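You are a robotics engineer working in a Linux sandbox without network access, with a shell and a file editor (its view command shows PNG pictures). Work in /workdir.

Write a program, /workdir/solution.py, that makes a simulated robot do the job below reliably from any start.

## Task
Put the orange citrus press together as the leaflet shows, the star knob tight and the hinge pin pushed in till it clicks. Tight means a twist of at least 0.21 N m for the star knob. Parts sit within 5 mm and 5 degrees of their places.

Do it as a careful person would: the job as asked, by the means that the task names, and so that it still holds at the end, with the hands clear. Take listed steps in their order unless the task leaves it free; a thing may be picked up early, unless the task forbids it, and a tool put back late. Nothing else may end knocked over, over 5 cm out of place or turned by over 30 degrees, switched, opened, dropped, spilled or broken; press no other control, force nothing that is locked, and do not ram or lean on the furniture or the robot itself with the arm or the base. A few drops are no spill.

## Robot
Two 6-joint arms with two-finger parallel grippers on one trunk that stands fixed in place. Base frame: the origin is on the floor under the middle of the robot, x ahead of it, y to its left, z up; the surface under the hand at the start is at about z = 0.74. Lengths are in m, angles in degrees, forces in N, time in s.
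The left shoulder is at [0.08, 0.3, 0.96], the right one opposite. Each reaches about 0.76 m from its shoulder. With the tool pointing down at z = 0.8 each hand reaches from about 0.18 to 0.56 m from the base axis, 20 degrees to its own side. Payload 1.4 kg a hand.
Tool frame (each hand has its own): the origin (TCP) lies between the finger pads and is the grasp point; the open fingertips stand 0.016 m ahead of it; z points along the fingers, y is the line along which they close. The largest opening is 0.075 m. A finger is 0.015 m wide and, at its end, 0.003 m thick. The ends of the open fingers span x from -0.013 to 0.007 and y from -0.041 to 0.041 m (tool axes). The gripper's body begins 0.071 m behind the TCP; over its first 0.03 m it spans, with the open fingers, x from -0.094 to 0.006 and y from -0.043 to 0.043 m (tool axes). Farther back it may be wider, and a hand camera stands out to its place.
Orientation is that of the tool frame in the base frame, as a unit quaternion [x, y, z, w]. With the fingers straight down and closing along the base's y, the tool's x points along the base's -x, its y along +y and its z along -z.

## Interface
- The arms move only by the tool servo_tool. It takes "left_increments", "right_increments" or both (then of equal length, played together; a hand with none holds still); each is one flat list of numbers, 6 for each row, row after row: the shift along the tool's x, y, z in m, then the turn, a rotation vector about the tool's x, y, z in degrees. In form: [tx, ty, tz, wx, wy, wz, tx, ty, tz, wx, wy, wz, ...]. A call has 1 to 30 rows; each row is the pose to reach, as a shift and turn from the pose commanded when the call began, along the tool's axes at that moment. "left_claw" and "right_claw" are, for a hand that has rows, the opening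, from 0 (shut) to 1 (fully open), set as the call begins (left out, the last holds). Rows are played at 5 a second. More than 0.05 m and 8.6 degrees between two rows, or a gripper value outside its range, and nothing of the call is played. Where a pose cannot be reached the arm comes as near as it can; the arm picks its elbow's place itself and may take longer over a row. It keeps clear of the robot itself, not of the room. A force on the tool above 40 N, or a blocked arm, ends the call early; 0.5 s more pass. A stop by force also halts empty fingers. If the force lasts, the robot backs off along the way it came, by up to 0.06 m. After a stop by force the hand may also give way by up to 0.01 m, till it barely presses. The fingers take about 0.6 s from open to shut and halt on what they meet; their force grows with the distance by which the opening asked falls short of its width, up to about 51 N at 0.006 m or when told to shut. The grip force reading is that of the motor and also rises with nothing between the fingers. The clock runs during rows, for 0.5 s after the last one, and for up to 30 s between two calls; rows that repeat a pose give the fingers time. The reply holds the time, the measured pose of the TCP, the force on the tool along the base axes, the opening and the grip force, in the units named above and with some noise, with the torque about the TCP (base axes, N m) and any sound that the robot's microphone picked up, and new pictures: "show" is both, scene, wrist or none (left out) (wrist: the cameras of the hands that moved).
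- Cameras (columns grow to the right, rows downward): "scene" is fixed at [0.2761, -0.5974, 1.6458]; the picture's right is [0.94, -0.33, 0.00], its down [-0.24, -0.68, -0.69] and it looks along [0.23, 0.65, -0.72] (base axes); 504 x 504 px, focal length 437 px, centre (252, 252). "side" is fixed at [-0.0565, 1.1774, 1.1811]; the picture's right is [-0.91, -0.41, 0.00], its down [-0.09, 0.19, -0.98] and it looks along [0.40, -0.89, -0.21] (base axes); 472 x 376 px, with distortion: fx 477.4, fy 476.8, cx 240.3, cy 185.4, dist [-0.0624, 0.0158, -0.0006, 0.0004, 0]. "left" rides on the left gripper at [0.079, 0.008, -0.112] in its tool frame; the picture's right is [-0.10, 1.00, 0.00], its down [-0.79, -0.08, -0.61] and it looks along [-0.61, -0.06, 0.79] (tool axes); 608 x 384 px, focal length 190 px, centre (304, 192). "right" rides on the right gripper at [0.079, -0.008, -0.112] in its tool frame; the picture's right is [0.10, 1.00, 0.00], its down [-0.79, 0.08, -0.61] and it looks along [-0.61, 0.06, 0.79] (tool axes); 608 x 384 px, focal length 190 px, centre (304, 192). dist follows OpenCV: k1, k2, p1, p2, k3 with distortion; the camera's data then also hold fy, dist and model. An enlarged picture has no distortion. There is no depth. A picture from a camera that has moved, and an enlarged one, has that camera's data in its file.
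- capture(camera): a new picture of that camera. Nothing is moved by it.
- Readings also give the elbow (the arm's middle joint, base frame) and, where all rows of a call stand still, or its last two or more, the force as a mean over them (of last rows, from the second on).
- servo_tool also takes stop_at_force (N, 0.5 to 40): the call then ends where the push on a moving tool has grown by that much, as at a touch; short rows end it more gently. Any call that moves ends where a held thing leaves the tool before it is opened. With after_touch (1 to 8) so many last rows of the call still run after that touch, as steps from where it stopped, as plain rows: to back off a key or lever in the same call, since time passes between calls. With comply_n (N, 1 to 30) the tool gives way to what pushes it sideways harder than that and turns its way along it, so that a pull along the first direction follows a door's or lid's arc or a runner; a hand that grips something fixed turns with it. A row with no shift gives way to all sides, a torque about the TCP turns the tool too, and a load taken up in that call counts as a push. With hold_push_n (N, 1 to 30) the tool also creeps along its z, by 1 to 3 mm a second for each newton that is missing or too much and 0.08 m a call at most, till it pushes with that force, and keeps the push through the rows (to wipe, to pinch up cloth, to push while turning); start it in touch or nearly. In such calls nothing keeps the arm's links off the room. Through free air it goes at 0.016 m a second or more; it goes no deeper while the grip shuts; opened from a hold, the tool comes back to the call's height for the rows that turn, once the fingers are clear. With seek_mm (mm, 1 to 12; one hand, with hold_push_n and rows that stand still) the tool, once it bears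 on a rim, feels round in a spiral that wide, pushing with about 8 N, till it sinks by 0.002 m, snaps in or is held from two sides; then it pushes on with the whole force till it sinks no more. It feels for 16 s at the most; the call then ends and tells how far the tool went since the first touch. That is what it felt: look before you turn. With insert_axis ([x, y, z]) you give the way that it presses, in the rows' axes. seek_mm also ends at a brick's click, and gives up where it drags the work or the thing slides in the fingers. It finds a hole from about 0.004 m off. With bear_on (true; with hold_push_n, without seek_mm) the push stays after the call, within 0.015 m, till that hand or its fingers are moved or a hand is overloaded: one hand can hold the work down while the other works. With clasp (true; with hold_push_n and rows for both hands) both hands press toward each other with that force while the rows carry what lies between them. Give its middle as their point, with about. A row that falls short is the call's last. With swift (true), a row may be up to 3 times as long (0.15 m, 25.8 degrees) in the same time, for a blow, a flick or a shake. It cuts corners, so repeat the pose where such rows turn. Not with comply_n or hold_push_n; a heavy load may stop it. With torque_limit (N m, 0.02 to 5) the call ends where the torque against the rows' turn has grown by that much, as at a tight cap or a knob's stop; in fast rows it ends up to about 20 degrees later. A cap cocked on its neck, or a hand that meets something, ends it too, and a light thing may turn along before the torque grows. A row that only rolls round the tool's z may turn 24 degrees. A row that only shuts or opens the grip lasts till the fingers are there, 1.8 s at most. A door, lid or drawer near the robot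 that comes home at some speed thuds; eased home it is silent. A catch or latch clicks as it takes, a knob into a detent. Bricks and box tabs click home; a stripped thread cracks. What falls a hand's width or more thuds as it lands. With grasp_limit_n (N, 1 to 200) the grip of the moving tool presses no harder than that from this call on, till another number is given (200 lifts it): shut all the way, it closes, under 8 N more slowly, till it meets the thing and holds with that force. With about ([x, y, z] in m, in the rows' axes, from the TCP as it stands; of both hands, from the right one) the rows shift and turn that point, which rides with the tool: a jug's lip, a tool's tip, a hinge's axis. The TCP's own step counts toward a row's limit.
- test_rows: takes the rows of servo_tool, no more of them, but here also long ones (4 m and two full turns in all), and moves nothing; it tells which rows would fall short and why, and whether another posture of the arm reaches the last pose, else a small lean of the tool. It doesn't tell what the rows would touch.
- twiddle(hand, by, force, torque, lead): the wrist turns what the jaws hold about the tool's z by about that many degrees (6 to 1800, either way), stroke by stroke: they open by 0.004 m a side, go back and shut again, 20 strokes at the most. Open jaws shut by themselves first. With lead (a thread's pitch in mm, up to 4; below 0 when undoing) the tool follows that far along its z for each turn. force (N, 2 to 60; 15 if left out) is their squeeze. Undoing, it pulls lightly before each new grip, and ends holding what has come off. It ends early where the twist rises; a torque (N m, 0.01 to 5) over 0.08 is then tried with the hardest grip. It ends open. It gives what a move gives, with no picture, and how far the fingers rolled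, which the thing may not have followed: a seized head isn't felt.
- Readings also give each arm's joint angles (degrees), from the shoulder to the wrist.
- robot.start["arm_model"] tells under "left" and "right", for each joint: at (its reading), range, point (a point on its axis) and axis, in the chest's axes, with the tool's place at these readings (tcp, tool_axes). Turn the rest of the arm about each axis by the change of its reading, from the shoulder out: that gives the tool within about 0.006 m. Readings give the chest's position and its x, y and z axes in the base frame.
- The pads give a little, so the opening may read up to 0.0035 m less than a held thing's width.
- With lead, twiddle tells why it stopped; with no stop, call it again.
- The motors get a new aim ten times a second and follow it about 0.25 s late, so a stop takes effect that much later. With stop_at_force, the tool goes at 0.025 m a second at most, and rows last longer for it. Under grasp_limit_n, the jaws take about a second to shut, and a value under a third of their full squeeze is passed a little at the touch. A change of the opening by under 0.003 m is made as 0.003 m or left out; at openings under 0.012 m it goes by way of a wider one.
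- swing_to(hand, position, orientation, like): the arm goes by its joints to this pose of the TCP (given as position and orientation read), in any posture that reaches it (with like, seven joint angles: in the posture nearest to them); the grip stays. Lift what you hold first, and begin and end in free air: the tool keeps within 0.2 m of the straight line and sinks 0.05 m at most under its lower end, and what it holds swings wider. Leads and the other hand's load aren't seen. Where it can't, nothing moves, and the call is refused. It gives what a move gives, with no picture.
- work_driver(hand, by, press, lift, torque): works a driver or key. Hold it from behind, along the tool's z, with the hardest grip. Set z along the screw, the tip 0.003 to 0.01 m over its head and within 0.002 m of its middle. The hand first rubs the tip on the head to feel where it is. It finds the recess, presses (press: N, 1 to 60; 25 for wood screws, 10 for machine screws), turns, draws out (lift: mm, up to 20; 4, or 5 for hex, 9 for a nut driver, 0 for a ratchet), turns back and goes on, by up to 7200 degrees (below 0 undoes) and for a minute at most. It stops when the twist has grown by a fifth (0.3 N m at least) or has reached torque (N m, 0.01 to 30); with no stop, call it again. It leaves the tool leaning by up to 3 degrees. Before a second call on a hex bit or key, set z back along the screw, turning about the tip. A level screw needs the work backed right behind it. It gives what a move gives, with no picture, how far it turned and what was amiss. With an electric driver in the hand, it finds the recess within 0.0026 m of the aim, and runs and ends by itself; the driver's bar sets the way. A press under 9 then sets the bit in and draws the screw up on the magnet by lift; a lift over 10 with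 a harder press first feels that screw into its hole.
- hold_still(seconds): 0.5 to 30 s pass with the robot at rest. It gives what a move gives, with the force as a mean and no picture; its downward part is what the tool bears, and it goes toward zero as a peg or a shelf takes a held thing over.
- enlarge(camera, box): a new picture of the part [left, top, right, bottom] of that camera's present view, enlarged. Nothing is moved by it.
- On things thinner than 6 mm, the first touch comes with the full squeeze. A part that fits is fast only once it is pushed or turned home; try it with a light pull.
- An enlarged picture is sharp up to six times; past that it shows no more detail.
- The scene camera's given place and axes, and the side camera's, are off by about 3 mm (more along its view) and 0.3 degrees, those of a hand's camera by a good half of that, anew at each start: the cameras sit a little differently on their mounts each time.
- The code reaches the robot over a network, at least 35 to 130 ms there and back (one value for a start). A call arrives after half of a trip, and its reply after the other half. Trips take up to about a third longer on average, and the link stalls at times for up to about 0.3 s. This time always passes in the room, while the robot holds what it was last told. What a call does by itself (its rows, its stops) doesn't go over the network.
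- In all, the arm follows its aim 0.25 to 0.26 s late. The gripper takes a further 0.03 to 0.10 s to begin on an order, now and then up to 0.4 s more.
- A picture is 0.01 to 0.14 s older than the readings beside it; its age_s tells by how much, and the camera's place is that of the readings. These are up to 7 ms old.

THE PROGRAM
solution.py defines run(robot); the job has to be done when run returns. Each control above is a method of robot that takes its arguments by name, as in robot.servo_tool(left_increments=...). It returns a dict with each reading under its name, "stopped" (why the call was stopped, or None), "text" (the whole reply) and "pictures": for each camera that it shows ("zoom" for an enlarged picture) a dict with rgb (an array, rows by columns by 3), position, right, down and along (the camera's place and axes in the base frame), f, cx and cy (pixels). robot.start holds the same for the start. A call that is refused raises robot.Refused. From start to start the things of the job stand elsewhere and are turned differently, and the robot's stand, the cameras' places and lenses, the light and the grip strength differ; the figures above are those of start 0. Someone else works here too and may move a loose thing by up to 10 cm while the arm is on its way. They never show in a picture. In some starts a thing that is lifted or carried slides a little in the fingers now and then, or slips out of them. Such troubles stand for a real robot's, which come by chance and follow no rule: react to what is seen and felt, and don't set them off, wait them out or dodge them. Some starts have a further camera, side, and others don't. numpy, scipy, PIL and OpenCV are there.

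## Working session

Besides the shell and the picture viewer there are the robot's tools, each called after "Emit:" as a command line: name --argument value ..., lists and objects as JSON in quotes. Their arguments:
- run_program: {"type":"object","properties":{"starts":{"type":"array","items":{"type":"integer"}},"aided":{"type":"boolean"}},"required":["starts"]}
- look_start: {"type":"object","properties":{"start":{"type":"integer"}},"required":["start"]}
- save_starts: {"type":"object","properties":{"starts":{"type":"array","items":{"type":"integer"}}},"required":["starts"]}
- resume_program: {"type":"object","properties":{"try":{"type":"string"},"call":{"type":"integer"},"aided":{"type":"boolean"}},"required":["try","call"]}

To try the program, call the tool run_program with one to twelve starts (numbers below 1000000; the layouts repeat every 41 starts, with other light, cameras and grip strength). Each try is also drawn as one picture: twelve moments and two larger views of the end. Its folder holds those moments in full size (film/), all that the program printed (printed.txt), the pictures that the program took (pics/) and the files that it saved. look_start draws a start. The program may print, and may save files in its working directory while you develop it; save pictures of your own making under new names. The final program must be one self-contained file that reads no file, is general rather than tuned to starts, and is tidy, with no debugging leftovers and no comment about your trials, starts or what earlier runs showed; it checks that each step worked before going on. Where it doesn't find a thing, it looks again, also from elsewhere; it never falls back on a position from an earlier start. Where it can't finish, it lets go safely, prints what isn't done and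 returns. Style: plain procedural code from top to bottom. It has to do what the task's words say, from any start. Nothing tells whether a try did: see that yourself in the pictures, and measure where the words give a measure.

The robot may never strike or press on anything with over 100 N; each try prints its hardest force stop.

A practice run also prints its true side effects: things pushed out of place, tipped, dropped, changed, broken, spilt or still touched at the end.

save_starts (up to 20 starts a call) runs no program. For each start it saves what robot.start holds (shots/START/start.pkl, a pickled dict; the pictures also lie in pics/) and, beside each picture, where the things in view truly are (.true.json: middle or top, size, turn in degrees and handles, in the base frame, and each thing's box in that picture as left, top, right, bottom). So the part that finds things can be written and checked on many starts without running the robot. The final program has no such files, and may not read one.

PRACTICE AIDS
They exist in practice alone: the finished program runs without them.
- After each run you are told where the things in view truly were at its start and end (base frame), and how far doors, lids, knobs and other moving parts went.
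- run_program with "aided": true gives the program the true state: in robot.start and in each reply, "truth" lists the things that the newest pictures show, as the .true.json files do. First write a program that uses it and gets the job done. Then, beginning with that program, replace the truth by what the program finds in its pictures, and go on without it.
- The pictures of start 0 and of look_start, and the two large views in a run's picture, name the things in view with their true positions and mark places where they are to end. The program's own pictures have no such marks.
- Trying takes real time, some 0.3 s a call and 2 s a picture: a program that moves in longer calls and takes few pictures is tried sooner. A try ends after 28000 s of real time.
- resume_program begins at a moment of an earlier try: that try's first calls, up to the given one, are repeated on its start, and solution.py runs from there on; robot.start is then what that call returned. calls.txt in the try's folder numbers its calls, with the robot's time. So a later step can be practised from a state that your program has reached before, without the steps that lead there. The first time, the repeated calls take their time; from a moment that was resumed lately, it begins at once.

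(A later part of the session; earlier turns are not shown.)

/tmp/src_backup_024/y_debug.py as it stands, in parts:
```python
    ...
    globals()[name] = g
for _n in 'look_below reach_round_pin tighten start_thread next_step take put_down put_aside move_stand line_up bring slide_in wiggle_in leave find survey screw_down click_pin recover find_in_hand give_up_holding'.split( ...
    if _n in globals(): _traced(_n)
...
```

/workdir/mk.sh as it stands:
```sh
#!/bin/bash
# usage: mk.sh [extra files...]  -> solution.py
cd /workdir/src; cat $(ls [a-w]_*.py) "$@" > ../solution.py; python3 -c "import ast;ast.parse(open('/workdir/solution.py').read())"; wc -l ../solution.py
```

```bash
cd /workdir && cat src/h_plan.py
```

```text
# ---------------------------------------------------------------- room to move

def obstacles(*without):
    """The surfaces of all parts that are neither held nor named."""
    points = [apply(where(name), SURFACE[name]) for name in PARTS
              if known(name) and name not in without and world['on'][name] not in HANDS]
    return cKDTree(np.vstack(points + [[0, 0, 0]]))


def over_board(points, margin=0.0):
    if not known('board'):
        return np.ones(np.shape(points)[:-1], bool)
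    local = apply(inv(where('board')), points)
    return (np.abs(local[..., :2]) < MESH['board']['V'].max(0)[:2] + margin).all(-1)


def floor_at(points):
    return np.where(over_board(points), BOARD_TOP, TABLE)


def slab_gaps(P):
    return np.hypot(np.maximum(P[..., 0] - SLAB_FRONT, 0), np.maximum(np.abs(P[..., 2] - SLAB_MIDDLE) - SLAB_HALF, 0))


def fixed_gaps(P):
    """How far points are from the table, the board and the robot's trunk."""
    posts = np.hypot(np.hypot(P[..., 0] - 0.06, np.abs(P[..., 1]) - 0.3), np.maximum(P[..., 2] - 1.0, 0)) - 0.065
    return np.minimum(P[..., 2] - np.where(over_board(P, 0.004), BOARD_TOP, TABLE), np.minimum(slab_gaps(P), posts))


def clutter_height(P):
    """How high things that are not looked at may stand around the board and the stand's strip of table."""
    if not known('board') or not known('stand'):
        return np.where(P[..., 0] > 0.2, 0.97, TABLE)
    x, y = P[..., 0], P[..., 1] - where('board')[1, 3]
    height = np.where((y < -0.21) | (y > 0.39), 0.78, TABLE)
    height = np.where((y > 0.48) & (x > 0.2), 0.95, height)
    return np.maximum(height, TABLE + np.minimum(2 * (x - world['far']), 0.3))


def gripper_at(tools, width):
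    points, side, margin = GRIPPER
    across = np.reshape(width, (-1, 1, 1)) / 2 * side[:, None] * tools[:, None, :3, 1]
    return carried(tools, points) + across, margin


def gaps(hand, tools, width, tree, load=None, far=0.02, passing=False):
    """For each tool pose, the least gap (up to far) between the arm, with its load, and anything else.

    The fingers keep off unseen clutter only in passing."""
    def least(P, margin, wary):
        near = np.minimum(tree.query(P, distance_upper_bound=far + np.max(margin))[0], fixed_gaps(P))
        return (np.minimum(near, np.where(wary, P[..., 2] - clutter_height(P), far + 1)) - margin).min(1)

    motor = carried(tools, np.array([(-0.044, 0, -0.1), (-0.044, 0, -0.14)]))
    links = np.concatenate([arm_links(hand, arm_joints(hand, tools)[0])[:, 4:], motor], 1)
    found = np.minimum(least(*gripper_at(tools, width), passing | (GRIPPER[1] == 0)), least(links, 0.048, True))
    if load is not None:
        found = np.minimum(found, least(carried(tools, load), 0.001, passing))
    return np.minimum(found, far)


def room(hand, tools):
    """Degrees left to the nearest joint limit, allowing for the joints' errors."""
    q = arm_joints(hand, tools)[0]
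    return np.minimum(arm_joints(hand, tools)[1], joint_room(q - np.degrees(world['value'][hand + ' joints'])))


# ---------------------------------------------------------------- grasps

def pinch(point, width, leans, depths=(2, 5, 8), about=('z', 0), fitting=(), middle=-3.0, cost=0.0):
    """Grasps across a point of a part (mm), closing along its y turned by about, leaning by each of leans.

    A positive lean lowers the hand's camera. The leans in fitting are those at which the part may be fitted."""
    grasps = []
    for lean in leans:
        for depth in depths:
            x = middle + 5 * np.sin(np.radians(lean))
            T = shift(*np.array(point) / 1000) @ turn(*about) @ turn('y', 180 - lean) @ shift(-x / 1000, 0, -depth / 1000)
            grasps.append(dict(T=T, width=width / 1000, fits=lean in fitting,
                               cost=cost + 0.06 * depth + 0.5 * (wrap(lean, 180) / 60) ** 2))
    return grasps


def straddle(frame, width, leans, low, top, fitting=(), cost=0.0):
    """Grasps of a wall that runs along a frame's x: the fingers reach down to low (mm), centred below its top."""
    grasps = []
    for lean in leans:
        P = GRIPPER[0][GRIPPER[1] == 1] @ rot('y', 180 - lean).T
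        rise = low / 1000 - P[:, 2].min()
        x = P[P[:, 2] + rise < top / 1000, 0]
        grasps.append(dict(T=frame @ shift(-(x.min() + x.max()) / 2, 0, rise) @ turn('y', 180 - lean),
                           width=width / 1000, fits=lean in fitting, cost=cost + 0.4 + 0.5 * (lean / 60) ** 2))
    return grasps


def grasps_of(name):
    """The grasps of a part in which the open fingers are clear of it."""
    every, some, flipped = range(-180, 180, 15), range(-60, 61, 10), ('z', 180)
    if name == 'stand':
        grasps = [g for k in range(4)
                  for g in pinch((0, 0, 180), 19.6, range(-30, 51, 10), (2,), ('z', 90 * k), cost=3.0 * (k % 2))]
    elif name == 'ring':
        grasps = (pinch((29, 0, 21.5), 13.6, (0,), (8,), fitting=(0,)) + pinch((30, 0, 21.5), 13.6, (4,), (8,), fitting=(4,))
                  + pinch((-2, 0, 20), 33, every, (2, 8)) + pinch((-2, 0, 20), 33, every, (2, 8), flipped))
        for a in range(-135, 136, 45):
            for side in (90, -90):
                wall = shift(0.085) @ turn('z', a) @ shift(0.044) @ turn('z', side)
                grasps += straddle(wall, 11, some, 2.5, 11.6, range(31) if abs(a) == 90 else (), 0.3)
    elif name == 'funnel':
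        leans = range(-40, 71, 5)
        grasps = [g for side in (0.0445, -0.0445) for g in straddle(shift(0, side), 5, leans, 38, 50, leans)]
        grasps += pinch((0, 0, 4.5), 31.2, range(90, 271, 15), (6, 10), cost=0.3)
    elif name == 'cone':
        grasps = straddle(np.eye(4), 49, range(-45, 61, 5), 4.8, 14, range(-30, 51))
        for about in (('z', 0), flipped):
            grasps += [dict(g, T=turn('x', 90) @ g['T']) for g in pinch((0, 1.5, 37), 1.5, some, (11,), about, cost=0.5)]
    elif name == 'head':
        grasps = (pinch((-1, 0, 21), 33, range(-180, 180, 10), (2, 6), fitting=(0, 10, 20, 30))
                  + pinch((-1, 0, 21), 33, every, (2, 6), flipped))
        for side in (90, -90):
            grasps += pinch((-1, 0, 18), 36, every, (2, 6), ('x', side), cost=0.2)
    elif name == 'knob':
        grasps = pinch((0, 0, 15), 30, (0,), (4,), fitting=(0,), middle=0.0, cost=-0.2)
        level = np.degrees(np.arctan2(where(name)[2, 1], where(name)[2, 0])) % 60
        for a in (0, 30, level)[:2 + (tilt_of(where(name)) % 160 > 20)]:
            grasps += pinch((0, 0, 15), 30 + 1.5 * (a > 0), range(-180, 180, 10), (4, 8, 12), ('z', a), cost=0.1 * (a > 0))
        grasps += straddle(shift(0, 0, 0.023) @ turn('z', 30) @ turn('y', 180), 31.5, range(-50, 51, 10), 2.5, 12.8)
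        for a in (90, -90):
            grasps += pinch((0, 0, 11.5), 23, (0, 20, 40), (4,), ('x', a), cost=0.6)
    elif name == 'lever':
        grasps = pinch((75, 0, 0), 11.2, range(-90, 91, 10), (4,), fitting=(0, 10, 20))
        for about in (('z', 0), flipped):
            grasps += pinch((108, 0, 0), 11.2, every, (4,), about, cost=0.2)
        for a in range(0, 360, 15):
            grasps += pinch((144, 0, 0), 21, range(-45, 46, 15), (4, 8), ('x', a), cost=0.6)
        grasps += [dict(g, T=shift(0.144) @ turn('z', 180) @ shift(-0.144) @ g['T']) for g in grasps[-336:]]
    else:
        grasps = (pinch((-14, 0, 0), 22, some, (8.5, 10.5), flipped, (-10, 0))
                  + pinch((-11, 0, 0), 22, range(-90, 91, 10), (8.5, 10.5)))
    tools, widths = np.array([g['T'] for g in grasps]), np.array([open_for(g) for g in grasps])
    tree, clear = cKDTree(SURFACE[name]), np.ones(len(grasps), bool)
    for width in (widths, widths - 0.008):
        P, margin = gripper_at(tools, width)
        clear &= (tree.query(P, distance_upper_bound=0.02)[0] - margin).min(1) > 0.0017
    return [g for g, ok in zip(grasps, clear) if ok]


def open_for(grasp):
    return min(grasp['width'] + 0.02, 0.075)


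def stand_off(name):
    """From a grasp to where the hand waits before it and goes after it."""
    return shift(-0.04, 0, -0.005) if name == 'stand' else shift(0, 0, -0.03 if name == 'knob' else -0.045)


def lookout(hand, name, tool):
    """The pose nearest to this one from which the hand's camera sees a part past the robot's slab."""
    tools = moved([tool] * 9, np.linspace(0, 0.064, 9)[:, None] * (1, 0, 0))
    eyes = (tools @ world['value'][hand + ' camera'])[:, None, None, :3, 3]
    rays = eyes + np.linspace(0, 1, 30)[:, None] * (corners(name)[::3, None] - eyes)
    seen = (slab_gaps(rays).min(-1) > 0.003).mean(-1)
    free = (gaps(hand, tools, 0.06, obstacles()) > 0.003) & (room(hand, tools) > 1)
    return tools[(np.minimum(seen, 0.9) * (free | (np.arange(9) == 0))).argmax()]


# ---------------------------------------------------------------- which hand takes a part, how, and where to

LIFT = 0.03


def hold_costs(hand, name, poses, grasps, tree, entry=None, least_gap=0.0009, least_room=1.5):
    """For each pose of a part and each grasp: its cost (inf if it can't be done) and the best symmetric turn."""
    turned = SYMMETRY[name][None] @ np.array([g['T'] for g in grasps])[:, None]
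    width = np.array([open_for(g) for g in grasps]) - 0.008 * (entry is not None)
    along = LIFT * UP if entry is None else entry

    def stages(k):
        tools = poses[k[0]] @ turned[k[1:]]
        return np.stack([tools, tools @ stand_off(name), moved(tools, along / 2), moved(tools, along)])

    heights = np.einsum('pi,gtij->pgtj', poses[:, 2], turned)
    ok = (heights[..., :3] @ GRIPPER_TIPS.T).min(-1) + heights[..., 3] > TABLE
    ok &= np.array([entry is None or g['fits'] for g in grasps])[:, None]
    strain, cost, k = np.full(ok.shape, np.inf), np.full(ok.shape, np.inf), np.nonzero(ok)
    spare = room(hand, stages(k)).min(0)
    strain[k] = np.where(spare > least_room, 2 * np.exp(-np.abs(spare) / 5) + np.exp(-np.abs(spare) / 30), np.inf)
    # A round part's turns are checked for collisions from the handiest on, as long as one could be better.
    for turns in np.moveaxis(np.argsort(strain, -1)[..., :6], -1, 0):
        best_yet = cost.min(-1) - 0.15 * (len(poses) > 1)
        left = np.nonzero(np.take_along_axis(strain, turns[..., None], -1)[..., 0] < best_yet)
        for n in range(0, len(left[0]), 400):
            k = tuple(index[n:n + 400] for index in (*left, turns[left]))
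            cost[k] = strain[k]
            for stage in range(2 if entry is None else 4):
                gap_left = gaps(hand, stages(k)[stage], width[k[1]], tree, far=0.008)
                touching = np.maximum(0.0009 - gap_left, 0) * 1500 + 3 * (gap_left < 0.0009)
                cost[k] += np.where(gap_left > least_gap, 0.5 * (1 - gap_left / 0.008) ** 2 + touching, np.inf)
                k = tuple(index[gap_left > least_gap] for index in k)
    return cost.min(-1) + [g['cost'] for g in grasps], cost.argmin(-1)


def board_spots(name, rests, count, seed=0):
    """Poses, drawn at random, in which a part would lie wholly on the board."""
    dice, spots = np.random.default_rng(seed), []
    while len(spots) < count:
        at = apply(where('board'), [*np.sin(dice.uniform(-1.4, 1.4, 2)) * (0.135, 0.165), 0])
        T = shift(*at[:2], BOARD_TOP) @ turn('z', dice.uniform(0, 360)) @ rest_pose(name, rests[len(spots) % len(rests)])
        P = apply(T, MESH[name]['shell'])
        if over_board(P[P[:, 2] < BOARD_TOP + 0.008], -0.004).all():
            spots.append(T)
    return np.array(spots)


def crowds(tree, name, spots):
    """At which of these poses a part would come too near to the points of a tree."""
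    return np.isfinite(tree.query(carried(spots, MESH[name]['shell']), distance_upper_bound=0.012)[0]).any(1)


def free_spots(name, rests, count):
    spots = board_spots(name, rests, count)
    return spots[~crowds(obstacles(name), name, spots)]


def release_costs(name, grasps):
    """What it costs to put down a part that is held by one grasp with the hand posed as for another.

    Only the knob may be let go a little aslant; it rights itself."""
    G, width = np.array([g['T'] for g in grasps]), np.array([g['width'] for g in grasps])
    angle = np.degrees(np.arccos(np.clip(G[:, :3, 2] @ G[:, :3, 2].T, -1, 1)))
    alike = (G[:, :3, 1] @ G[:, :3, 1].T > 0.999) & (angle < 21) & (width[:, None] == width) & (name == 'knob')
    return np.where(np.eye(len(G), dtype=bool), 0, np.where(alike, 0.05 + (angle / 25) ** 2, np.inf))


def cheapest_way(name, ignored=(), keep_clear=None):
    """The first carry of the cheapest chain of carries to a part's place, or with keep_clear only out of that room.

    The chain may take up the room of the ignored parts. Gives None if there is none."""
    grasps, tree = grasps_of(name), obstacles(name, *ignored)
    count, release = len(grasps), release_costs(name, grasps)

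    def costs(poses, **options):
        found = [hold_costs(hand, name, poses, grasps, tree, **options) for hand in HANDS]
        return np.hstack([f[0] for f in found]), np.hstack([f[1] for f in found])

    def tool(T, k, turns):
        return T @ SYMMETRY[name][turns[k]] @ grasps[k % count]['T']

    (first,), (first_turns,) = costs(where(name)[None], least_gap=-0.002)
    for tried_name, tried_hand, T in world['tried']:
        if tried_name == name:
            like = [np.exp(-gap(T, g['T'])[1] / 20 - gap(T, g['T'])[0] / 0.03) for g in grasps]
            first.reshape(2, -1)[HANDS.index(tried_hand)] += 0.7 * np.array(like)
    last = costs(place_of(name)[None], entry=ENTRY[name] * way_out(name))[0][0] if keep_clear is None else first + np.inf
    total, k, spot, tools = (first + last).min(), (first + last).argmin(), None, []
    spots, takes, turns, puts = [], [], [], []
    for seed, effort in enumerate((1, 3, 6, 6, 6, 6)):
        if total < (5 if seed < 2 else np.inf) or np.isinf(first).all():
            break
        upright_only = seed == 0 and tilt_of(where(name)) < 45
        more = board_spots(name, [(0, 0)] if upright_only else STEADY[name], effort * max(80, 30000 // count // len(SYMMETRY[name])), seed)
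        more = more[~crowds(tree, name, more) & (keep_clear is None or ~crowds(keep_clear, name, more))]
        for T, take, turned in zip(more, *costs(more)):
            if np.isfinite(take).any():
                take += sum(1.5 * crowds(cKDTree(corners(part)), name, T[None])[0] for part in ignored)
                spots, takes, turns = spots + [T], takes + [take], turns + [turned]
                puts.append((take.reshape(2, 1, -1) + release).min(-1).ravel())
        if not spots:
            continue
        # What is left to do with the part in each grasp, and with the part lying at each spot.
        holding = last
        for _ in range(5):
            lying_there = (takes + holding).min(1) if keep_clear is None else np.zeros(len(spots))
            by_spot = np.array(puts) + lying_there[:, None] + 2
            holding = np.minimum(last, by_spot.min(0))
        if (first + by_spot).min() < total:
            s, k = np.unravel_index((first + by_spot).argmin(), by_spot.shape)
            put = k - k % count + (takes[s].reshape(2, -1)[k // count] + release[k % count]).argmin()
            tools = [tool(spots[s], j, turns[s]) for j in (put, (takes[s] + holding).argmin())]
            total, spot = (first + by_spot).min(), spots[s] @ SYMMETRY[name][turns[s][put]]
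    if np.isinf(total):
        return None
    tools = np.array(tools + [tool(where(name), k, first_turns)])
    taken = gripper_at(np.vstack([tools, tools @ stand_off(name)]), 0.06)[0].reshape(-1, 3)
    way = dict(name=name, hand=HANDS[k // count], grasp=grasps[k % count], turn=first_turns[k], spot=spot, cost=total)
    if spot is not None:
        way['release'] = tools[0] @ inv(way['grasp']['T'])
        taken = np.vstack([taken, apply(spot, SURFACE[name])])
    return dict(way, room=cKDTree(taken))


def choose_carry(name, keep_clear=None):
    """The next carry toward a part's place: of that part, or else of one that is in its way."""
    way = cheapest_way(name, keep_clear=keep_clear)
    if way is None and keep_clear is None:
        others = [part for part in loose_parts() if part != name]
        wanted = cheapest_way(name, others)
        for part in others if wanted else ():
            if way is None and crowds(wanted['room'], part, where(part)[None])[0]:
                way = cheapest_way(part, keep_clear=wanted['room'])
    if way is None:
        raise Trouble('no hand can take the ' + TITLE[name] + ' and bring it on')
    relabel(way['name'], SYMMETRY[way['name']][way['turn']])
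    return way


def holding_costs(hand, name, poses, entry=None):
    """What it costs the hand to bring the part that it holds to each of these poses."""
    grasp = dict(T=inv(world['value'][name]), width=opening(hand), fits=True, cost=0.0)
    return hold_costs(hand, name, poses, [grasp], obstacles(), entry, least_gap=-0.001, least_room=0)[0][:, 0]


def handiest(hand, name, T, entry):
    """Of the poses that look like T, the one to which the hand best brings the part that it holds."""
    poses = T @ SYMMETRY[name]
    tools = poses @ inv(world['value'][name])
    tree, worth = obstacles(), np.inf
    for stage in (tools, moved(tools, entry), tools @ stand_off(name)):
        clear = gaps(hand, stage, opening(hand) + 0.01, tree, far=0.012)
        worth = np.minimum(worth, np.minimum(room(hand, stage), 30) - 3000 * (0.012 - clear))
    return poses[worth.argmax()]


# ---------------------------------------------------------------- the stand's own place

STAND_MIDDLE = shift(0.058)
STRIP = (0.2, 0.392)  # The free strip of table, along the board's y.


def upright(T):
    """The stand set squarely on the table where the middle of its foot is."""
    return shift(*(T @ STAND_MIDDLE)[:2, 3], TABLE) @ turn('z', yaw_of(T)) @ inv(STAND_MIDDLE)


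def stand_path(start, by):
    """Upright poses in which the stand turns by that angle and comes near the robot, keeping to its strip."""
    board, middle = where('board'), (start @ STAND_MIDDLE)[:3, 3]
    front = apply(board, [-0.15, 0.1, 0])[0]
    goal = np.clip(middle[0], *(np.clip(front, (0.25, 0.29), 0.345) + STAND_MIDDLE[0, 3]))
    beside, path = apply(inv(board), middle)[1], [upright(start)]
    for s in np.linspace(0, 1, int(max(abs(goal - middle[0]) / 0.02, abs(by) / 12)) + 3)[1:]:
        turned = turn('z', yaw_of(start) + s * by) @ inv(STAND_MIDDLE)
        half = (apply(turned, MESH['stand base']['V']) @ board[:3, 1]).max()
        beside += np.clip(max(min(beside, STRIP[1] - half), STRIP[0] + half) - beside, -0.008, 0.008)
        x = middle[0] + s * (goal - middle[0])
        path.append(shift(x, (beside - apply(inv(board), [x, 0, TABLE])[1]) / board[1, 1], TABLE) @ turned)


def stand_carry(start, yaw, grasps):
    """The cheapest way for the left hand to slide the stand to that yaw: its cost, the grasp and the path."""
    best = (np.inf, None, None)
    short = wrap(yaw - yaw_of(start))
    for by in (short, short - np.copysign(360, short)):
        path = stand_path(start, by)
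        tools = path[:, None] @ np.array([g['T'] for g in grasps])
        roll = arm_joints('left', tools)[0][..., 5]
        spare = np.minimum(room('left', tools).min(0), room('left', tools[[0, -1]] @ stand_off('stand')).min(0))
        spare -= 1000 * (np.abs(np.diff(roll, axis=0)).max(0) > 90)
        cost = np.where(spare > 2.5, 2 * np.exp(-np.maximum(spare, 0) / 5) + [g['cost'] for g in grasps], np.inf)
        if cost.min() + abs(by) / 200 < best[0]:
            best = (cost.min() + abs(by) / 200, grasps[cost.argmin()], path)
    return best


def choose_stand_carry():
    """The first carry of the cheapest way to turn the stand's pad away from the robot: its grasp and its path."""
    grasps = grasps_of('stand')
    best = stand_carry(where('stand'), 0, grasps)
    for yaw in range(-165, 181, 15):
        cost, grasp, path = stand_carry(where('stand'), yaw, grasps)
        if grasp:
            cost += 1.5 + min(stand_carry(path[-1], 0, grasps)[0], 10 + abs(yaw) / 10)
        if cost < best[0]:
            best = (cost, grasp, path)
    if not best[1]:
        raise Trouble('the stand is out of reach')
    return best[1:]


def stand_is_handy():
    distance, angle = gap(where('stand') @ STAND_MIDDLE, stand_path(where('stand'), 0)[-1] @ STAND_MIDDLE)
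    return distance < 0.014 and abs(yaw_of(where('stand'))) < 20
```

```bash
cd /workdir && sed -i 's/look_below reach_round_pin tighten/look_below push_through tighten/' src/y_debug.py && ./mk.sh y_debug.py && timeout 300 python3 fake.py 10 2>&1 | tail -5; grep -v '^  ' /tmp/fk/log.txt | tail -12
```

```text
2422 ../solution.py
   EXTRA heard snap
  #338 s l n21  off [0. 0. 0.] 0.0 F[0 0 0] w75.0 
END calls 338 sim 433s fast ['knob', 'pin'] real 34s cpu 35s fitted ['ring', 'funnel', 'cone', 'head', 'knob', 'lever', 'pin']
leave(left lever) #296
next_step() #300
take(left pin lean10 w22) #300
bring(left pin .) #309
line_up(left pin . 0.04) #311
slide_in(left pin .) #313
push_through(left pin .) #315
leave(left pin) #320
next_step() #324
click_pin() #324
next_step() #337
END calls 338 sim 433s fast ['knob', 'pin'] real 34s cpu 35s fitted ['ring', 'funnel', 'cone', 'head', 'knob', 'lever', 'pin']
```

Emit:
run_program --starts '[3,5,12,14,35,2,16,23,34,37,7,11]' --aided true

```text
start 3: the program ran to its end; ended at 754 s after 455 calls; force stops 0; side effects: none; picture: runs/025_start3/film.png
truly, at the start (base frame, m): citrus press stand middle [0.462, 0.109, 0.85], turned 40.0 degrees; ring arm middle [0.495, -0.119, 0.767], turned -90.0 degrees; juice funnel middle [0.647, -0.316, 0.774], turned 83.0 degrees; reamer cone middle [0.464, -0.33, 0.769], turned -17.0 degrees; fork head middle [0.4, -0.057, 0.767], turned -90.0 degrees; press lever middle [0.61, -0.134, 0.786], turned -90.0 degrees; star knob middle [0.454, -0.236, 0.76], turned -32.0 degrees; hinge pin middle [0.395, -0.145, 0.759], turned -90.0 degrees; dried pineapple packet middle [0.4, 0.255, 0.753], turned -82.0 degrees; parts board middle [0.51, -0.19, 0.744], turned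 -90.0 degrees; filler cap middle [0.38, 0.34, 0.749], turned -90.0 degrees; candied ginger tin middle [0.51, 0.258, 0.753], turned -105.0 degrees; chard marker middle [0.465, 0.375, 0.775], turned -90.0 degrees; level float middle [0.375, 0.415, 0.781], turned -90.0 degrees; vent cap middle [0.52, -0.425, 0.75], turned -90.0 degrees; kale marker middle [0.515, 0.375, 0.775], turned -90.0 degrees
truly, at the end (base frame, m): citrus press stand middle [0.395, 0.114, 0.85], turned 1.0 degrees; ring arm middle [0.396, 0.114, 0.87], turned 1.0 degrees; juice funnel middle [0.422, 0.115, 0.857], turned 172.0 degrees; reamer cone middle [0.423, 0.117, 0.887], turned 106.0 degrees; fork head middle [0.35, 0.114, 0.93], turned 0.0 degrees; press lever middle [0.482, -0.028, 0.786], turned -165.0 degrees; star knob middle [0.337, 0.113, 0.959], turned -150.0 degrees; hinge pin middle [0.395, -0.145, 0.759], turned -90.0 degrees
Not done: lever, hinge pin. Last trouble: the lever is not where it was

start 5: the program ran to its end; ended at 618 s after 425 calls; force stops 0; side effects: none; picture: runs/025_start5/film.png
truly, at the start (base frame, m): citrus press stand middle [0.369, 0.261, 0.85], turned 98.0 degrees; ring arm middle [0.327, 0.026, 0.767], turned -91.0 degrees; juice funnel middle [0.513, -0.209, 0.769], turned -75.0 degrees; reamer cone middle [0.285, -0.173, 0.769], turned 112.0 degrees; fork head middle [0.234, 0.09, 0.767], turned -91.0 degrees; press lever middle [0.478, 0.028, 0.786], turned 71.0 degrees; star knob middle [0.197, -0.092, 0.76], turned 73.0 degrees; hinge pin middle [0.227, 0.002, 0.759], turned -91.0 degrees; parts board middle [0.341, -0.046, 0.744], turned -91.0 degrees; vent cap middle [0.37, -0.275, 0.75], turned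 -90.0 degrees; dried pineapple packet middle [0.25, 0.405, 0.753], turned -82.0 degrees; candied ginger tin middle [0.36, 0.408, 0.753], turned -105.0 degrees; berry bar middle [0.465, 0.4, 0.75], turned -96.0 degrees; filler cap middle [0.23, 0.49, 0.749], turned -90.0 degrees; lamp post middle [0.481, 0.498, 0.835], turned -90.0 degrees; chard marker middle [0.315, 0.525, 0.775], turned -90.0 degrees
truly, at the end (base frame, m): citrus press stand middle [0.344, 0.253, 0.85], turned -1.0 degrees; ring arm middle [0.344, 0.253, 0.87], turned -1.0 degrees; juice funnel middle [0.371, 0.253, 0.857], turned -30.0 degrees; reamer cone middle [0.371, 0.251, 0.887], turned -137.0 degrees; fork head middle [0.298, 0.253, 0.93], turned -1.0 degrees; press lever middle [0.405, 0.25, 0.906], turned -2.0 degrees; star knob middle [0.286, 0.254, 0.959], turned 173.0 degrees; hinge pin middle [0.316, 0.246, 0.933], turned -1.0 degrees; filler cap middle [0.23, 0.49, 0.749], turned -90.0 degrees; dried pineapple packet middle [0.25, 0.405, 0.753], turned -82.0 degrees; drying tray middle [0.272, -0.44, 0.756], turned -90.0 degrees; chard marker middle [0.315, 0.525, 0.775], turned -90.0 degrees

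start 12: the program ran to its end; ended at 1007 s after 635 calls; force stops 0; side effects: none; picture: runs/025_start12/film.png
truly, at the start (base frame, m): citrus press stand middle [0.467, 0.256, 0.85], turned -93.0 degrees; ring arm middle [0.492, 0.031, 0.767], turned -92.0 degrees; juice funnel middle [0.644, -0.187, 0.774], turned 155.0 degrees; reamer cone middle [0.502, -0.142, 0.769], turned -90.0 degrees; fork head middle [0.4, 0.096, 0.767], turned -92.0 degrees; press lever middle [0.607, 0.011, 0.786], turned -92.0 degrees; star knob middle [0.319, -0.133, 0.754], turned -84.0 degrees; hinge pin middle [0.391, 0.009, 0.759], turned -92.0 degrees; drying tray middle [0.422, -0.44, 0.756], turned -90.0 degrees; dried pineapple packet middle [0.4, 0.405, 0.753], turned -82.0 degrees; candied ginger tin middle [0.51, 0.408, 0.753], turned -105.0 degrees; filler cap middle [0.38, 0.49, 0.749], turned -90.0 degrees; vent cap middle [0.52, -0.275, 0.75], turned -90.0 degrees; chard marker middle [0.465, 0.525, 0.775], turned -90.0 degrees; dryer lid middle [0.418, -0.71, 0.758], turned -90.0 degrees; parts board middle [0.504, -0.041, 0.744], turned -92.0 degrees
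truly, at the end (base frame, m): citrus press stand middle [0.409, 0.258, 0.85], turned 0.0 degrees; ring arm middle [0.41, 0.257, 0.87], turned 0.0 degrees; juice funnel middle [0.437, 0.257, 0.857], turned -151.0 degrees; reamer cone middle [0.439, 0.257, 0.887], turned -60.0 degrees; fork head middle [0.364, 0.258, 0.93], turned 0.0 degrees; press lever middle [0.471, 0.254, 0.906], turned -2.0 degrees; star knob middle [0.351, 0.258, 0.959], turned -123.0 degrees; hinge pin middle [0.381, 0.25, 0.933], turned -1.0 degrees

start 14: the program ran to its end; ended at 678 s after 441 calls; force stops 0; side effects: none; picture: runs/025_start14/film.png
truly, at the start (base frame, m): citrus press stand middle [0.288, 0.218, 0.85], turned 157.0 degrees; ring arm middle [0.319, -0.021, 0.767], turned -91.0 degrees; juice funnel middle [0.474, -0.205, 0.774], turned 87.0 degrees; reamer cone middle [0.246, -0.215, 0.769], turned -158.0 degrees; fork head middle [0.225, 0.043, 0.767], turned -91.0 degrees; press lever middle [0.433, -0.039, 0.786], turned -91.0 degrees; star knob middle [0.217, -0.089, 0.76], turned -167.0 degrees; hinge pin middle [0.218, -0.044, 0.759], turned -91.0 degrees; parts board middle [0.332, -0.092, 0.744], turned -91.0 degrees; candied ginger tin middle [0.36, 0.358, 0.753], turned -105.0 degrees; dried pineapple packet middle [0.25, 0.355, 0.753], turned -82.0 degrees; berry bar middle [0.465, 0.35, 0.75], turned -96.0 degrees; lamp post middle [0.481, 0.448, 0.835], turned -90.0 degrees; kale marker middle [0.365, 0.475, 0.775], turned -90.0 degrees; chard marker middle [0.315, 0.475, 0.775], turned -90.0 degrees; basil marker middle [0.415, 0.475, 0.775], turned -90.0 degrees
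truly, at the end (base frame, m): citrus press stand middle [0.351, 0.209, 0.85], turned -1.0 degrees; ring arm middle [0.352, 0.209, 0.87], turned -1.0 degrees; juice funnel middle [0.377, 0.209, 0.857], turned 84.0 degrees; reamer cone middle [0.378, 0.209, 0.887], turned -92.0 degrees; fork head middle [0.306, 0.21, 0.93], turned -1.0 degrees; press lever middle [0.413, 0.209, 0.906], turned 0.0 degrees; star knob middle [0.293, 0.21, 0.959], turned -79.0 degrees; hinge pin middle [0.323, 0.202, 0.933], turned -1.0 degrees; level float middle [0.225, 0.515, 0.781], turned -90.0 degrees; filler cap middle [0.23, 0.44, 0.749], turned -90.0 degrees; dried pineapple packet middle [0.25, 0.355, 0.753], turned -82.0 degrees; drying tray middle [0.272, -0.49, 0.756], turned -90.0 degrees; chard marker middle [0.315, 0.475, 0.775], turned -90.0 degrees

start 35: the program ran to its end; ended at 865 s after 509 calls; force stops 0; side effects: none; picture: runs/025_start35/film.png
truly, at the start (base frame, m): citrus press stand middle [0.365, 0.186, 0.85], turned 171.0 degrees; ring arm middle [0.329, -0.082, 0.767], turned -88.0 degrees; juice funnel middle [0.522, -0.257, 0.769], turned -61.0 degrees; reamer cone middle [0.319, -0.244, 0.769], turned -88.0 degrees; fork head middle [0.233, -0.023, 0.767], turned -88.0 degrees; press lever middle [0.495, -0.015, 0.786], turned -80.0 degrees; star knob middle [0.183, -0.289, 0.754], turned 96.0 degrees; hinge pin middle [0.23, -0.111, 0.759], turned -88.0 degrees; parts board middle [0.346, -0.153, 0.744], turned -88.0 degrees; dried pineapple packet middle [0.25, 0.305, 0.753], turned -82.0 degrees; vent cap middle [0.37, -0.375, 0.75], turned -90.0 degrees; candied ginger tin middle [0.36, 0.308, 0.753],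 turned -105.0 degrees; berry bar middle [0.465, 0.3, 0.75], turned -96.0 degrees; filler cap middle [0.23, 0.39, 0.749], turned -90.0 degrees; chard marker middle [0.315, 0.425, 0.775], turned -90.0 degrees; lamp post middle [0.481, 0.398, 0.835], turned -90.0 degrees
truly, at the end (base frame, m): citrus press stand middle [0.352, 0.15, 0.85], turned 2.0 degrees; ring arm middle [0.352, 0.15, 0.87], turned 2.0 degrees; juice funnel middle [0.378, 0.151, 0.857], turned 6.0 degrees; reamer cone middle [0.378, 0.15, 0.887], turned -43.0 degrees; fork head middle [0.306, 0.149, 0.93], turned 2.0 degrees; press lever middle [0.413, 0.149, 0.906], turned 0.0 degrees; star knob middle [0.294, 0.148, 0.959], turned 89.0 degrees; hinge pin middle [0.324, 0.141, 0.933], turned 1.0 degrees; level float middle [0.225, 0.465, 0.781], turned -90.0 degrees; filler cap middle [0.23, 0.39, 0.749], turned -90.0 degrees; dried pineapple packet middle [0.25, 0.305, 0.753], turned -82.0 degrees; drying tray middle [0.272, -0.54, 0.756], turned -90.0 degrees; chard marker middle [0.315, 0.425, 0.775], turned -90.0 degrees; garden deck middle [0.245, 0.7, 0.751], turned -90.0 degrees

start 2: the program ran to its end; ended at 755 s after 526 calls; force stops 0; side effects: none; picture: runs/025_start2/film.png
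truly, at the start (base frame, m): citrus press stand middle [0.394, 0.273, 0.85], turned -177.0 degrees; ring arm middle [0.434, 0.048, 0.767], turned 89.0 degrees; juice funnel middle [0.588, -0.132, 0.769], turned 29.0 degrees; reamer cone middle [0.348, -0.137, 0.769], turned -135.0 degrees; fork head middle [0.309, 0.12, 0.767], turned -91.0 degrees; press lever middle [0.579, 0.193, 0.773], turned 90.0 degrees; star knob middle [0.243, -0.139, 0.751], turned 177.0 degrees; hinge pin middle [0.302, 0.033, 0.759], turned -91.0 degrees; parts board middle [0.417, -0.015, 0.744], turned -91.0 degrees; dried pineapple packet middle [0.3, 0.405, 0.753], turned -82.0 degrees; candied ginger tin middle [0.41, 0.408, 0.753], turned -105.0 degrees; berry bar middle [0.515, 0.4, 0.75], turned -96.0 degrees; filler cap middle [0.28, 0.49, 0.749], turned -90.0 degrees; vent cap middle [0.42, -0.275, 0.75], turned -90.0 degrees; chard marker middle [0.365, 0.525, 0.775], turned -90.0 degrees; lamp post middle [0.531, 0.498, 0.835], turned -90.0 degrees
truly, at the end (base frame, m): citrus press stand middle [0.347, 0.28, 0.85], turned 0.0 degrees; ring arm middle [0.348, 0.28, 0.87], turned 0.0 degrees; juice funnel middle [0.373, 0.279, 0.857], turned 57.0 degrees; reamer cone middle [0.373, 0.28, 0.887], turned -61.0 degrees; fork head middle [0.301, 0.28, 0.93], turned 0.0 degrees; press lever middle [0.409, 0.28, 0.906], turned 0.0 degrees; star knob middle [0.289, 0.28, 0.959], turned -120.0 degrees; hinge pin middle [0.319, 0.272, 0.933], turned 0.0 degrees; filler cap middle [0.28, 0.49, 0.749], turned -90.0 degrees; level float middle [0.275, 0.565, 0.781], turned -90.0 degrees; dried pineapple packet middle [0.3, 0.405, 0.753], turned -82.0 degrees; drying tray middle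 [0.322, -0.44, 0.756], turned -90.0 degrees

start 16: the program ran to its end; ended at 933 s after 598 calls; force stops 0; side effects: none; picture: runs/025_start16/film.png
truly, at the start (base frame, m): citrus press stand middle [0.479, 0.214, 0.85], turned -161.0 degrees; ring arm middle [0.502, 0.025, 0.767], turned 91.0 degrees; juice funnel middle [0.618, -0.272, 0.769], turned -160.0 degrees; reamer cone middle [0.399, -0.225, 0.769], turned 121.0 degrees; fork head middle [0.354, 0.042, 0.767], turned -91.0 degrees; press lever middle [0.641, -0.023, 0.775], turned 77.0 degrees; star knob middle [0.321, -0.09, 0.76], turned 139.0 degrees; hinge pin middle [0.348, -0.046, 0.759], turned -91.0 degrees; parts board middle [0.462, -0.093, 0.744], turned -91.0 degrees; dried pineapple packet middle [0.35, 0.355, 0.753], turned -82.0 degrees; candied ginger tin middle [0.46, 0.358, 0.753], turned -105.0 degrees; filler cap middle [0.33, 0.44, 0.749], turned -90.0 degrees; vent cap middle [0.47, -0.325, 0.75], turned -90.0 degrees; chard marker middle [0.415, 0.475, 0.775], turned -90.0 degrees; berry bar middle [0.565, 0.35, 0.75], turned -96.0 degrees; kale marker middle [0.465, 0.475, 0.775], turned -90.0 degrees
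truly, at the end (base frame, m): citrus press stand middle [0.371, 0.196, 0.85], turned -1.0 degrees; ring arm middle [0.371, 0.196, 0.87], turned -1.0 degrees; juice funnel middle [0.398, 0.197, 0.857], turned -101.0 degrees; reamer cone middle [0.399, 0.198, 0.887], turned -151.0 degrees; fork head middle [0.325, 0.197, 0.93], turned -1.0 degrees; press lever middle [0.432, 0.196, 0.906], turned -1.0 degrees; star knob middle [0.313, 0.197, 0.959], turned 162.0 degrees; hinge pin middle [0.343, 0.189, 0.933], turned -1.0 degrees

start 23: the program ran to its end; ended at 394 s after 204 calls; force stops 0; side effects: none; picture: runs/025_start23/film.png
truly, at the start (base frame, m): citrus press stand middle [0.397, 0.166, 0.85], turned -88.0 degrees; ring arm middle [0.336, -0.063, 0.767], turned -91.0 degrees; juice funnel middle [0.47, -0.256, 0.774], turned 115.0 degrees; reamer cone middle [0.238, -0.292, 0.769], turned -79.0 degrees; fork head middle [0.242, -0.001, 0.767], turned -91.0 degrees; press lever middle [0.483, -0.065, 0.786], turned -90.0 degrees; star knob middle [0.17, -0.174, 0.754], turned 95.0 degrees; hinge pin middle [0.236, -0.088, 0.759], turned -91.0 degrees; parts board middle [0.35, -0.134, 0.744], turned -91.0 degrees; candied ginger tin middle [0.36, 0.308, 0.753], turned -105.0 degrees; dried pineapple packet middle [0.25, 0.305, 0.753], turned -82.0 degrees; berry bar middle [0.465, 0.3, 0.75], turned -96.0 degrees; vent cap middle [0.37, -0.375, 0.75], turned -90.0 degrees; lamp post middle [0.481, 0.398, 0.835], turned -90.0 degrees; filler cap middle [0.23, 0.39, 0.749], turned -90.0 degrees; chard marker middle [0.315, 0.425, 0.775], turned -90.0 degrees
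truly, at the end (base frame, m): citrus press stand middle [0.346, 0.159, 0.85], turned -1.0 degrees; ring arm middle [0.347, 0.158, 0.87], turned -1.0 degrees; juice funnel middle [0.374, 0.157, 0.857], turned -169.0 degrees; reamer cone middle [0.375, 0.156, 0.887], turned -47.0 degrees; fork head middle [0.3, 0.16, 0.93], turned -1.0 degrees; press lever middle [0.483, -0.065, 0.786], turned -90.0 degrees; star knob middle [0.17, -0.174, 0.754], turned 95.0 degrees; hinge pin middle [0.236, -0.088, 0.759], turned -91.0 degrees; level float middle [0.225, 0.465, 0.781], turned -90.0 degrees; filler cap middle [0.23, 0.39, 0.749], turned -90.0 degrees; dried pineapple packet middle [0.25, 0.305, 0.753], turned -82.0 degrees; drying tray middle [0.272, -0.54, 0.756], turned -90.0 degrees; chard marker middle [0.315, 0.425, 0.775], turned -90.0 degrees; garden deck middle [0.245, 0.7, 0.751], turned -90.0 degrees
Not done: star knob, lever, hinge pin. Last trouble: no hand can take the star knob and bring it on

start 34: the program ran to its end; ended at 981 s after 621 calls; force stops 0; side effects: none; picture: runs/025_start34/film.png
truly, at the start (base frame, m): citrus press stand middle [0.404, 0.216, 0.85], turned -149.0 degrees; ring arm middle [0.432, -0.008, 0.767], turned -89.0 degrees; juice funnel middle [0.539, -0.199, 0.774], turned -89.0 degrees; reamer cone middle [0.32, -0.222, 0.769], turned -77.0 degrees; fork head middle [0.336, 0.052, 0.767], turned -89.0 degrees; press lever middle [0.622, -0.016, 0.775], turned -98.0 degrees; star knob middle [0.285, -0.139, 0.754], turned 43.0 degrees; hinge pin middle [0.332, -0.036, 0.759], turned -89.0 degrees; parts board middle [0.448, -0.079, 0.744], turned -89.0 degrees; vent cap middle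 [0.47, -0.325, 0.75], turned -90.0 degrees; dried pineapple packet middle [0.35, 0.355, 0.753], turned -82.0 degrees; candied ginger tin middle [0.46, 0.358, 0.753], turned -105.0 degrees; filler cap middle [0.33, 0.44, 0.749], turned -90.0 degrees; drying tray middle [0.372, -0.49, 0.756], turned -90.0 degrees
truly, at the end (base frame, m): citrus press stand middle [0.356, 0.215, 0.85], turned -2.0 degrees; ring arm middle [0.357, 0.215, 0.87], turned -2.0 degrees; juice funnel middle [0.383, 0.214, 0.857], turned -48.0 degrees; reamer cone middle [0.383, 0.213, 0.887], turned -92.0 degrees; fork head middle [0.311, 0.217, 0.93], turned -2.0 degrees; press lever middle [0.418, 0.211, 0.906], turned -3.0 degrees; star knob middle [0.299, 0.217, 0.959], turned -77.0 degrees; hinge pin middle [0.328, 0.209, 0.933], turned -2.0 degrees

start 37: the program ran to its end; ended at 740 s after 447 calls; force stops 0; side effects: none; picture: runs/025_start37/film.png
truly, at the start (base frame, m): citrus press stand middle [0.454, 0.163, 0.85], turned 2.0 degrees; ring arm middle [0.466, -0.06, 0.767], turned -85.0 degrees; juice funnel middle [0.61, -0.299, 0.774], turned 95.0 degrees; reamer cone middle [0.448, -0.279, 0.769], turned 116.0 degrees; fork head middle [0.366, -0.007, 0.767], turned -85.0 degrees; press lever middle [0.659, -0.017, 0.775], turned -65.0 degrees; star knob middle [0.406, -0.18, 0.76], turned 5.0 degrees; hinge pin middle [0.369, -0.095, 0.759], turned -85.0 degrees; parts board middle [0.487, -0.13, 0.744], turned -85.0 degrees; dried pineapple packet middle [0.4, 0.305, 0.753], turned -82.0 degrees; candied ginger tin middle [0.51, 0.308, 0.753], turned -105.0 degrees; filler cap middle [0.38, 0.39, 0.749], turned -90.0 degrees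; vent cap middle [0.52, -0.375, 0.75], turned -90.0 degrees; chard marker middle [0.465, 0.425, 0.775], turned -90.0 degrees; level float middle [0.375, 0.465, 0.781], turned -90.0 degrees; kale marker middle [0.515, 0.425, 0.775], turned -90.0 degrees
truly, at the end (base frame, m): citrus press stand middle [0.39, 0.155, 0.85], turned 2.0 degrees; ring arm middle [0.39, 0.155, 0.87], turned 2.0 degrees; juice funnel middle [0.417, 0.156, 0.857], turned 145.0 degrees; reamer cone middle [0.419, 0.157, 0.887], turned -134.0 degrees; fork head middle [0.344, 0.153, 0.93], turned 2.0 degrees; press lever middle [0.451, 0.156, 0.906], turned 2.0 degrees; star knob middle [0.332, 0.153, 0.959], turned -80.0 degrees; hinge pin middle [0.362, 0.146, 0.933], turned 2.0 degrees

start 7: the program ran to its end; ended at 696 s after 482 calls; force stops 0; side effects: none; picture: runs/025_start7/film.png
truly, at the start (base frame, m): citrus press stand middle [0.386, 0.214, 0.85], turned -147.0 degrees; ring arm middle [0.357, -0.018, 0.767], turned -93.0 degrees; juice funnel middle [0.454, -0.298, 0.769], turned -26.0 degrees; reamer cone middle [0.311, -0.23, 0.769], turned 91.0 degrees; fork head middle [0.264, 0.047, 0.767], turned -93.0 degrees; press lever middle [0.471, -0.039, 0.786], turned -93.0 degrees; star knob middle [0.305, -0.134, 0.76], turned 169.0 degrees; hinge pin middle [0.256, -0.04, 0.759], turned -93.0 degrees; parts board middle [0.368, -0.09, 0.744], turned -93.0 degrees; dried pineapple packet middle [0.25, 0.355, 0.753], turned -82.0 degrees; candied ginger tin middle [0.36, 0.358, 0.753], turned -105.0 degrees; berry bar middle [0.465, 0.35, 0.75], turned -96.0 degrees; vent cap middle [0.37, -0.325, 0.75], turned -90.0 degrees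; filler cap middle [0.23, 0.44, 0.749], turned -90.0 degrees; lamp post middle [0.481, 0.448, 0.835], turned -90.0 degrees; chard marker middle [0.315, 0.475, 0.775], turned -90.0 degrees
truly, at the end (base frame, m): citrus press stand middle [0.324, 0.208, 0.85], turned -3.0 degrees; ring arm middle [0.324, 0.208, 0.87], turned -3.0 degrees; juice funnel middle [0.35, 0.208, 0.857], turned 108.0 degrees; reamer cone middle [0.35, 0.208, 0.887], turned 58.0 degrees; fork head middle [0.278, 0.211, 0.93], turned -3.0 degrees; press lever middle [0.385, 0.207, 0.906], turned -2.0 degrees; star knob middle [0.266, 0.211, 0.959], turned 42.0 degrees; hinge pin middle [0.295, 0.202, 0.933], turned -3.0 degrees; filler cap middle [0.23, 0.44, 0.749], turned -90.0 degrees; drying tray middle [0.272, -0.49, 0.756], turned -90.0 degrees; dried pineapple packet middle [0.25, 0.355, 0.753], turned -82.0 degrees; chard marker middle [0.315, 0.475, 0.775], turned -90.0 degrees

start 11: the program ran to its end; ended at 369 s after 332 calls; force stops 0; side effects: none; picture: runs/025_start11/film.png
truly, at the start (base frame, m): citrus press stand middle [0.515, 0.265, 0.85], turned -94.0 degrees; ring arm middle [0.486, 0.035, 0.767], turned -86.0 degrees; juice funnel middle [0.659, -0.225, 0.769], turned -103.0 degrees; reamer cone middle [0.486, -0.16, 0.769], turned -13.0 degrees; fork head middle [0.387, 0.09, 0.767], turned -86.0 degrees; press lever middle [0.64, 0.048, 0.786], turned 58.0 degrees; star knob middle [0.377, -0.167, 0.76], turned 85.0 degrees; hinge pin middle [0.387, 0.002, 0.759], turned -86.0 degrees; drying tray middle [0.422, -0.44, 0.756], turned -90.0 degrees; dried pineapple packet middle [0.4, 0.405, 0.753], turned -82.0 degrees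; parts board middle [0.505, -0.035, 0.744], turned -86.0 degrees; vent cap middle [0.52, -0.275, 0.75], turned -90.0 degrees; dryer lid middle [0.418, -0.71, 0.758], turned -90.0 degrees; candied ginger tin middle [0.51, 0.408, 0.753], turned -105.0 degrees; drying tray middle [0.617, -0.44, 0.756], turned -90.0 degrees; filler cap middle [0.38, 0.49, 0.749], turned -90.0 degrees
truly, at the end (base frame, m): citrus press stand middle [0.4, 0.274, 0.85], turned 1.0 degrees; ring arm middle [0.401, 0.274, 0.87], turned 1.0 degrees; juice funnel middle [0.659, -0.225, 0.769], turned -103.0 degrees; reamer cone middle [0.486, -0.16, 0.769], turned -13.0 degrees; fork head middle [0.387, 0.09, 0.767], turned -86.0 degrees; press lever middle [0.64, 0.048, 0.786], turned 58.0 degrees; star knob middle [0.377, -0.167, 0.76], turned 85.0 degrees; hinge pin middle [0.387, 0.002, 0.759], turned -86.0 degrees
Not done: ring arm, funnel, reamer cone, fork head, star knob, lever, hinge pin. Last trouble: the ring arm is nowhere to be seen
```

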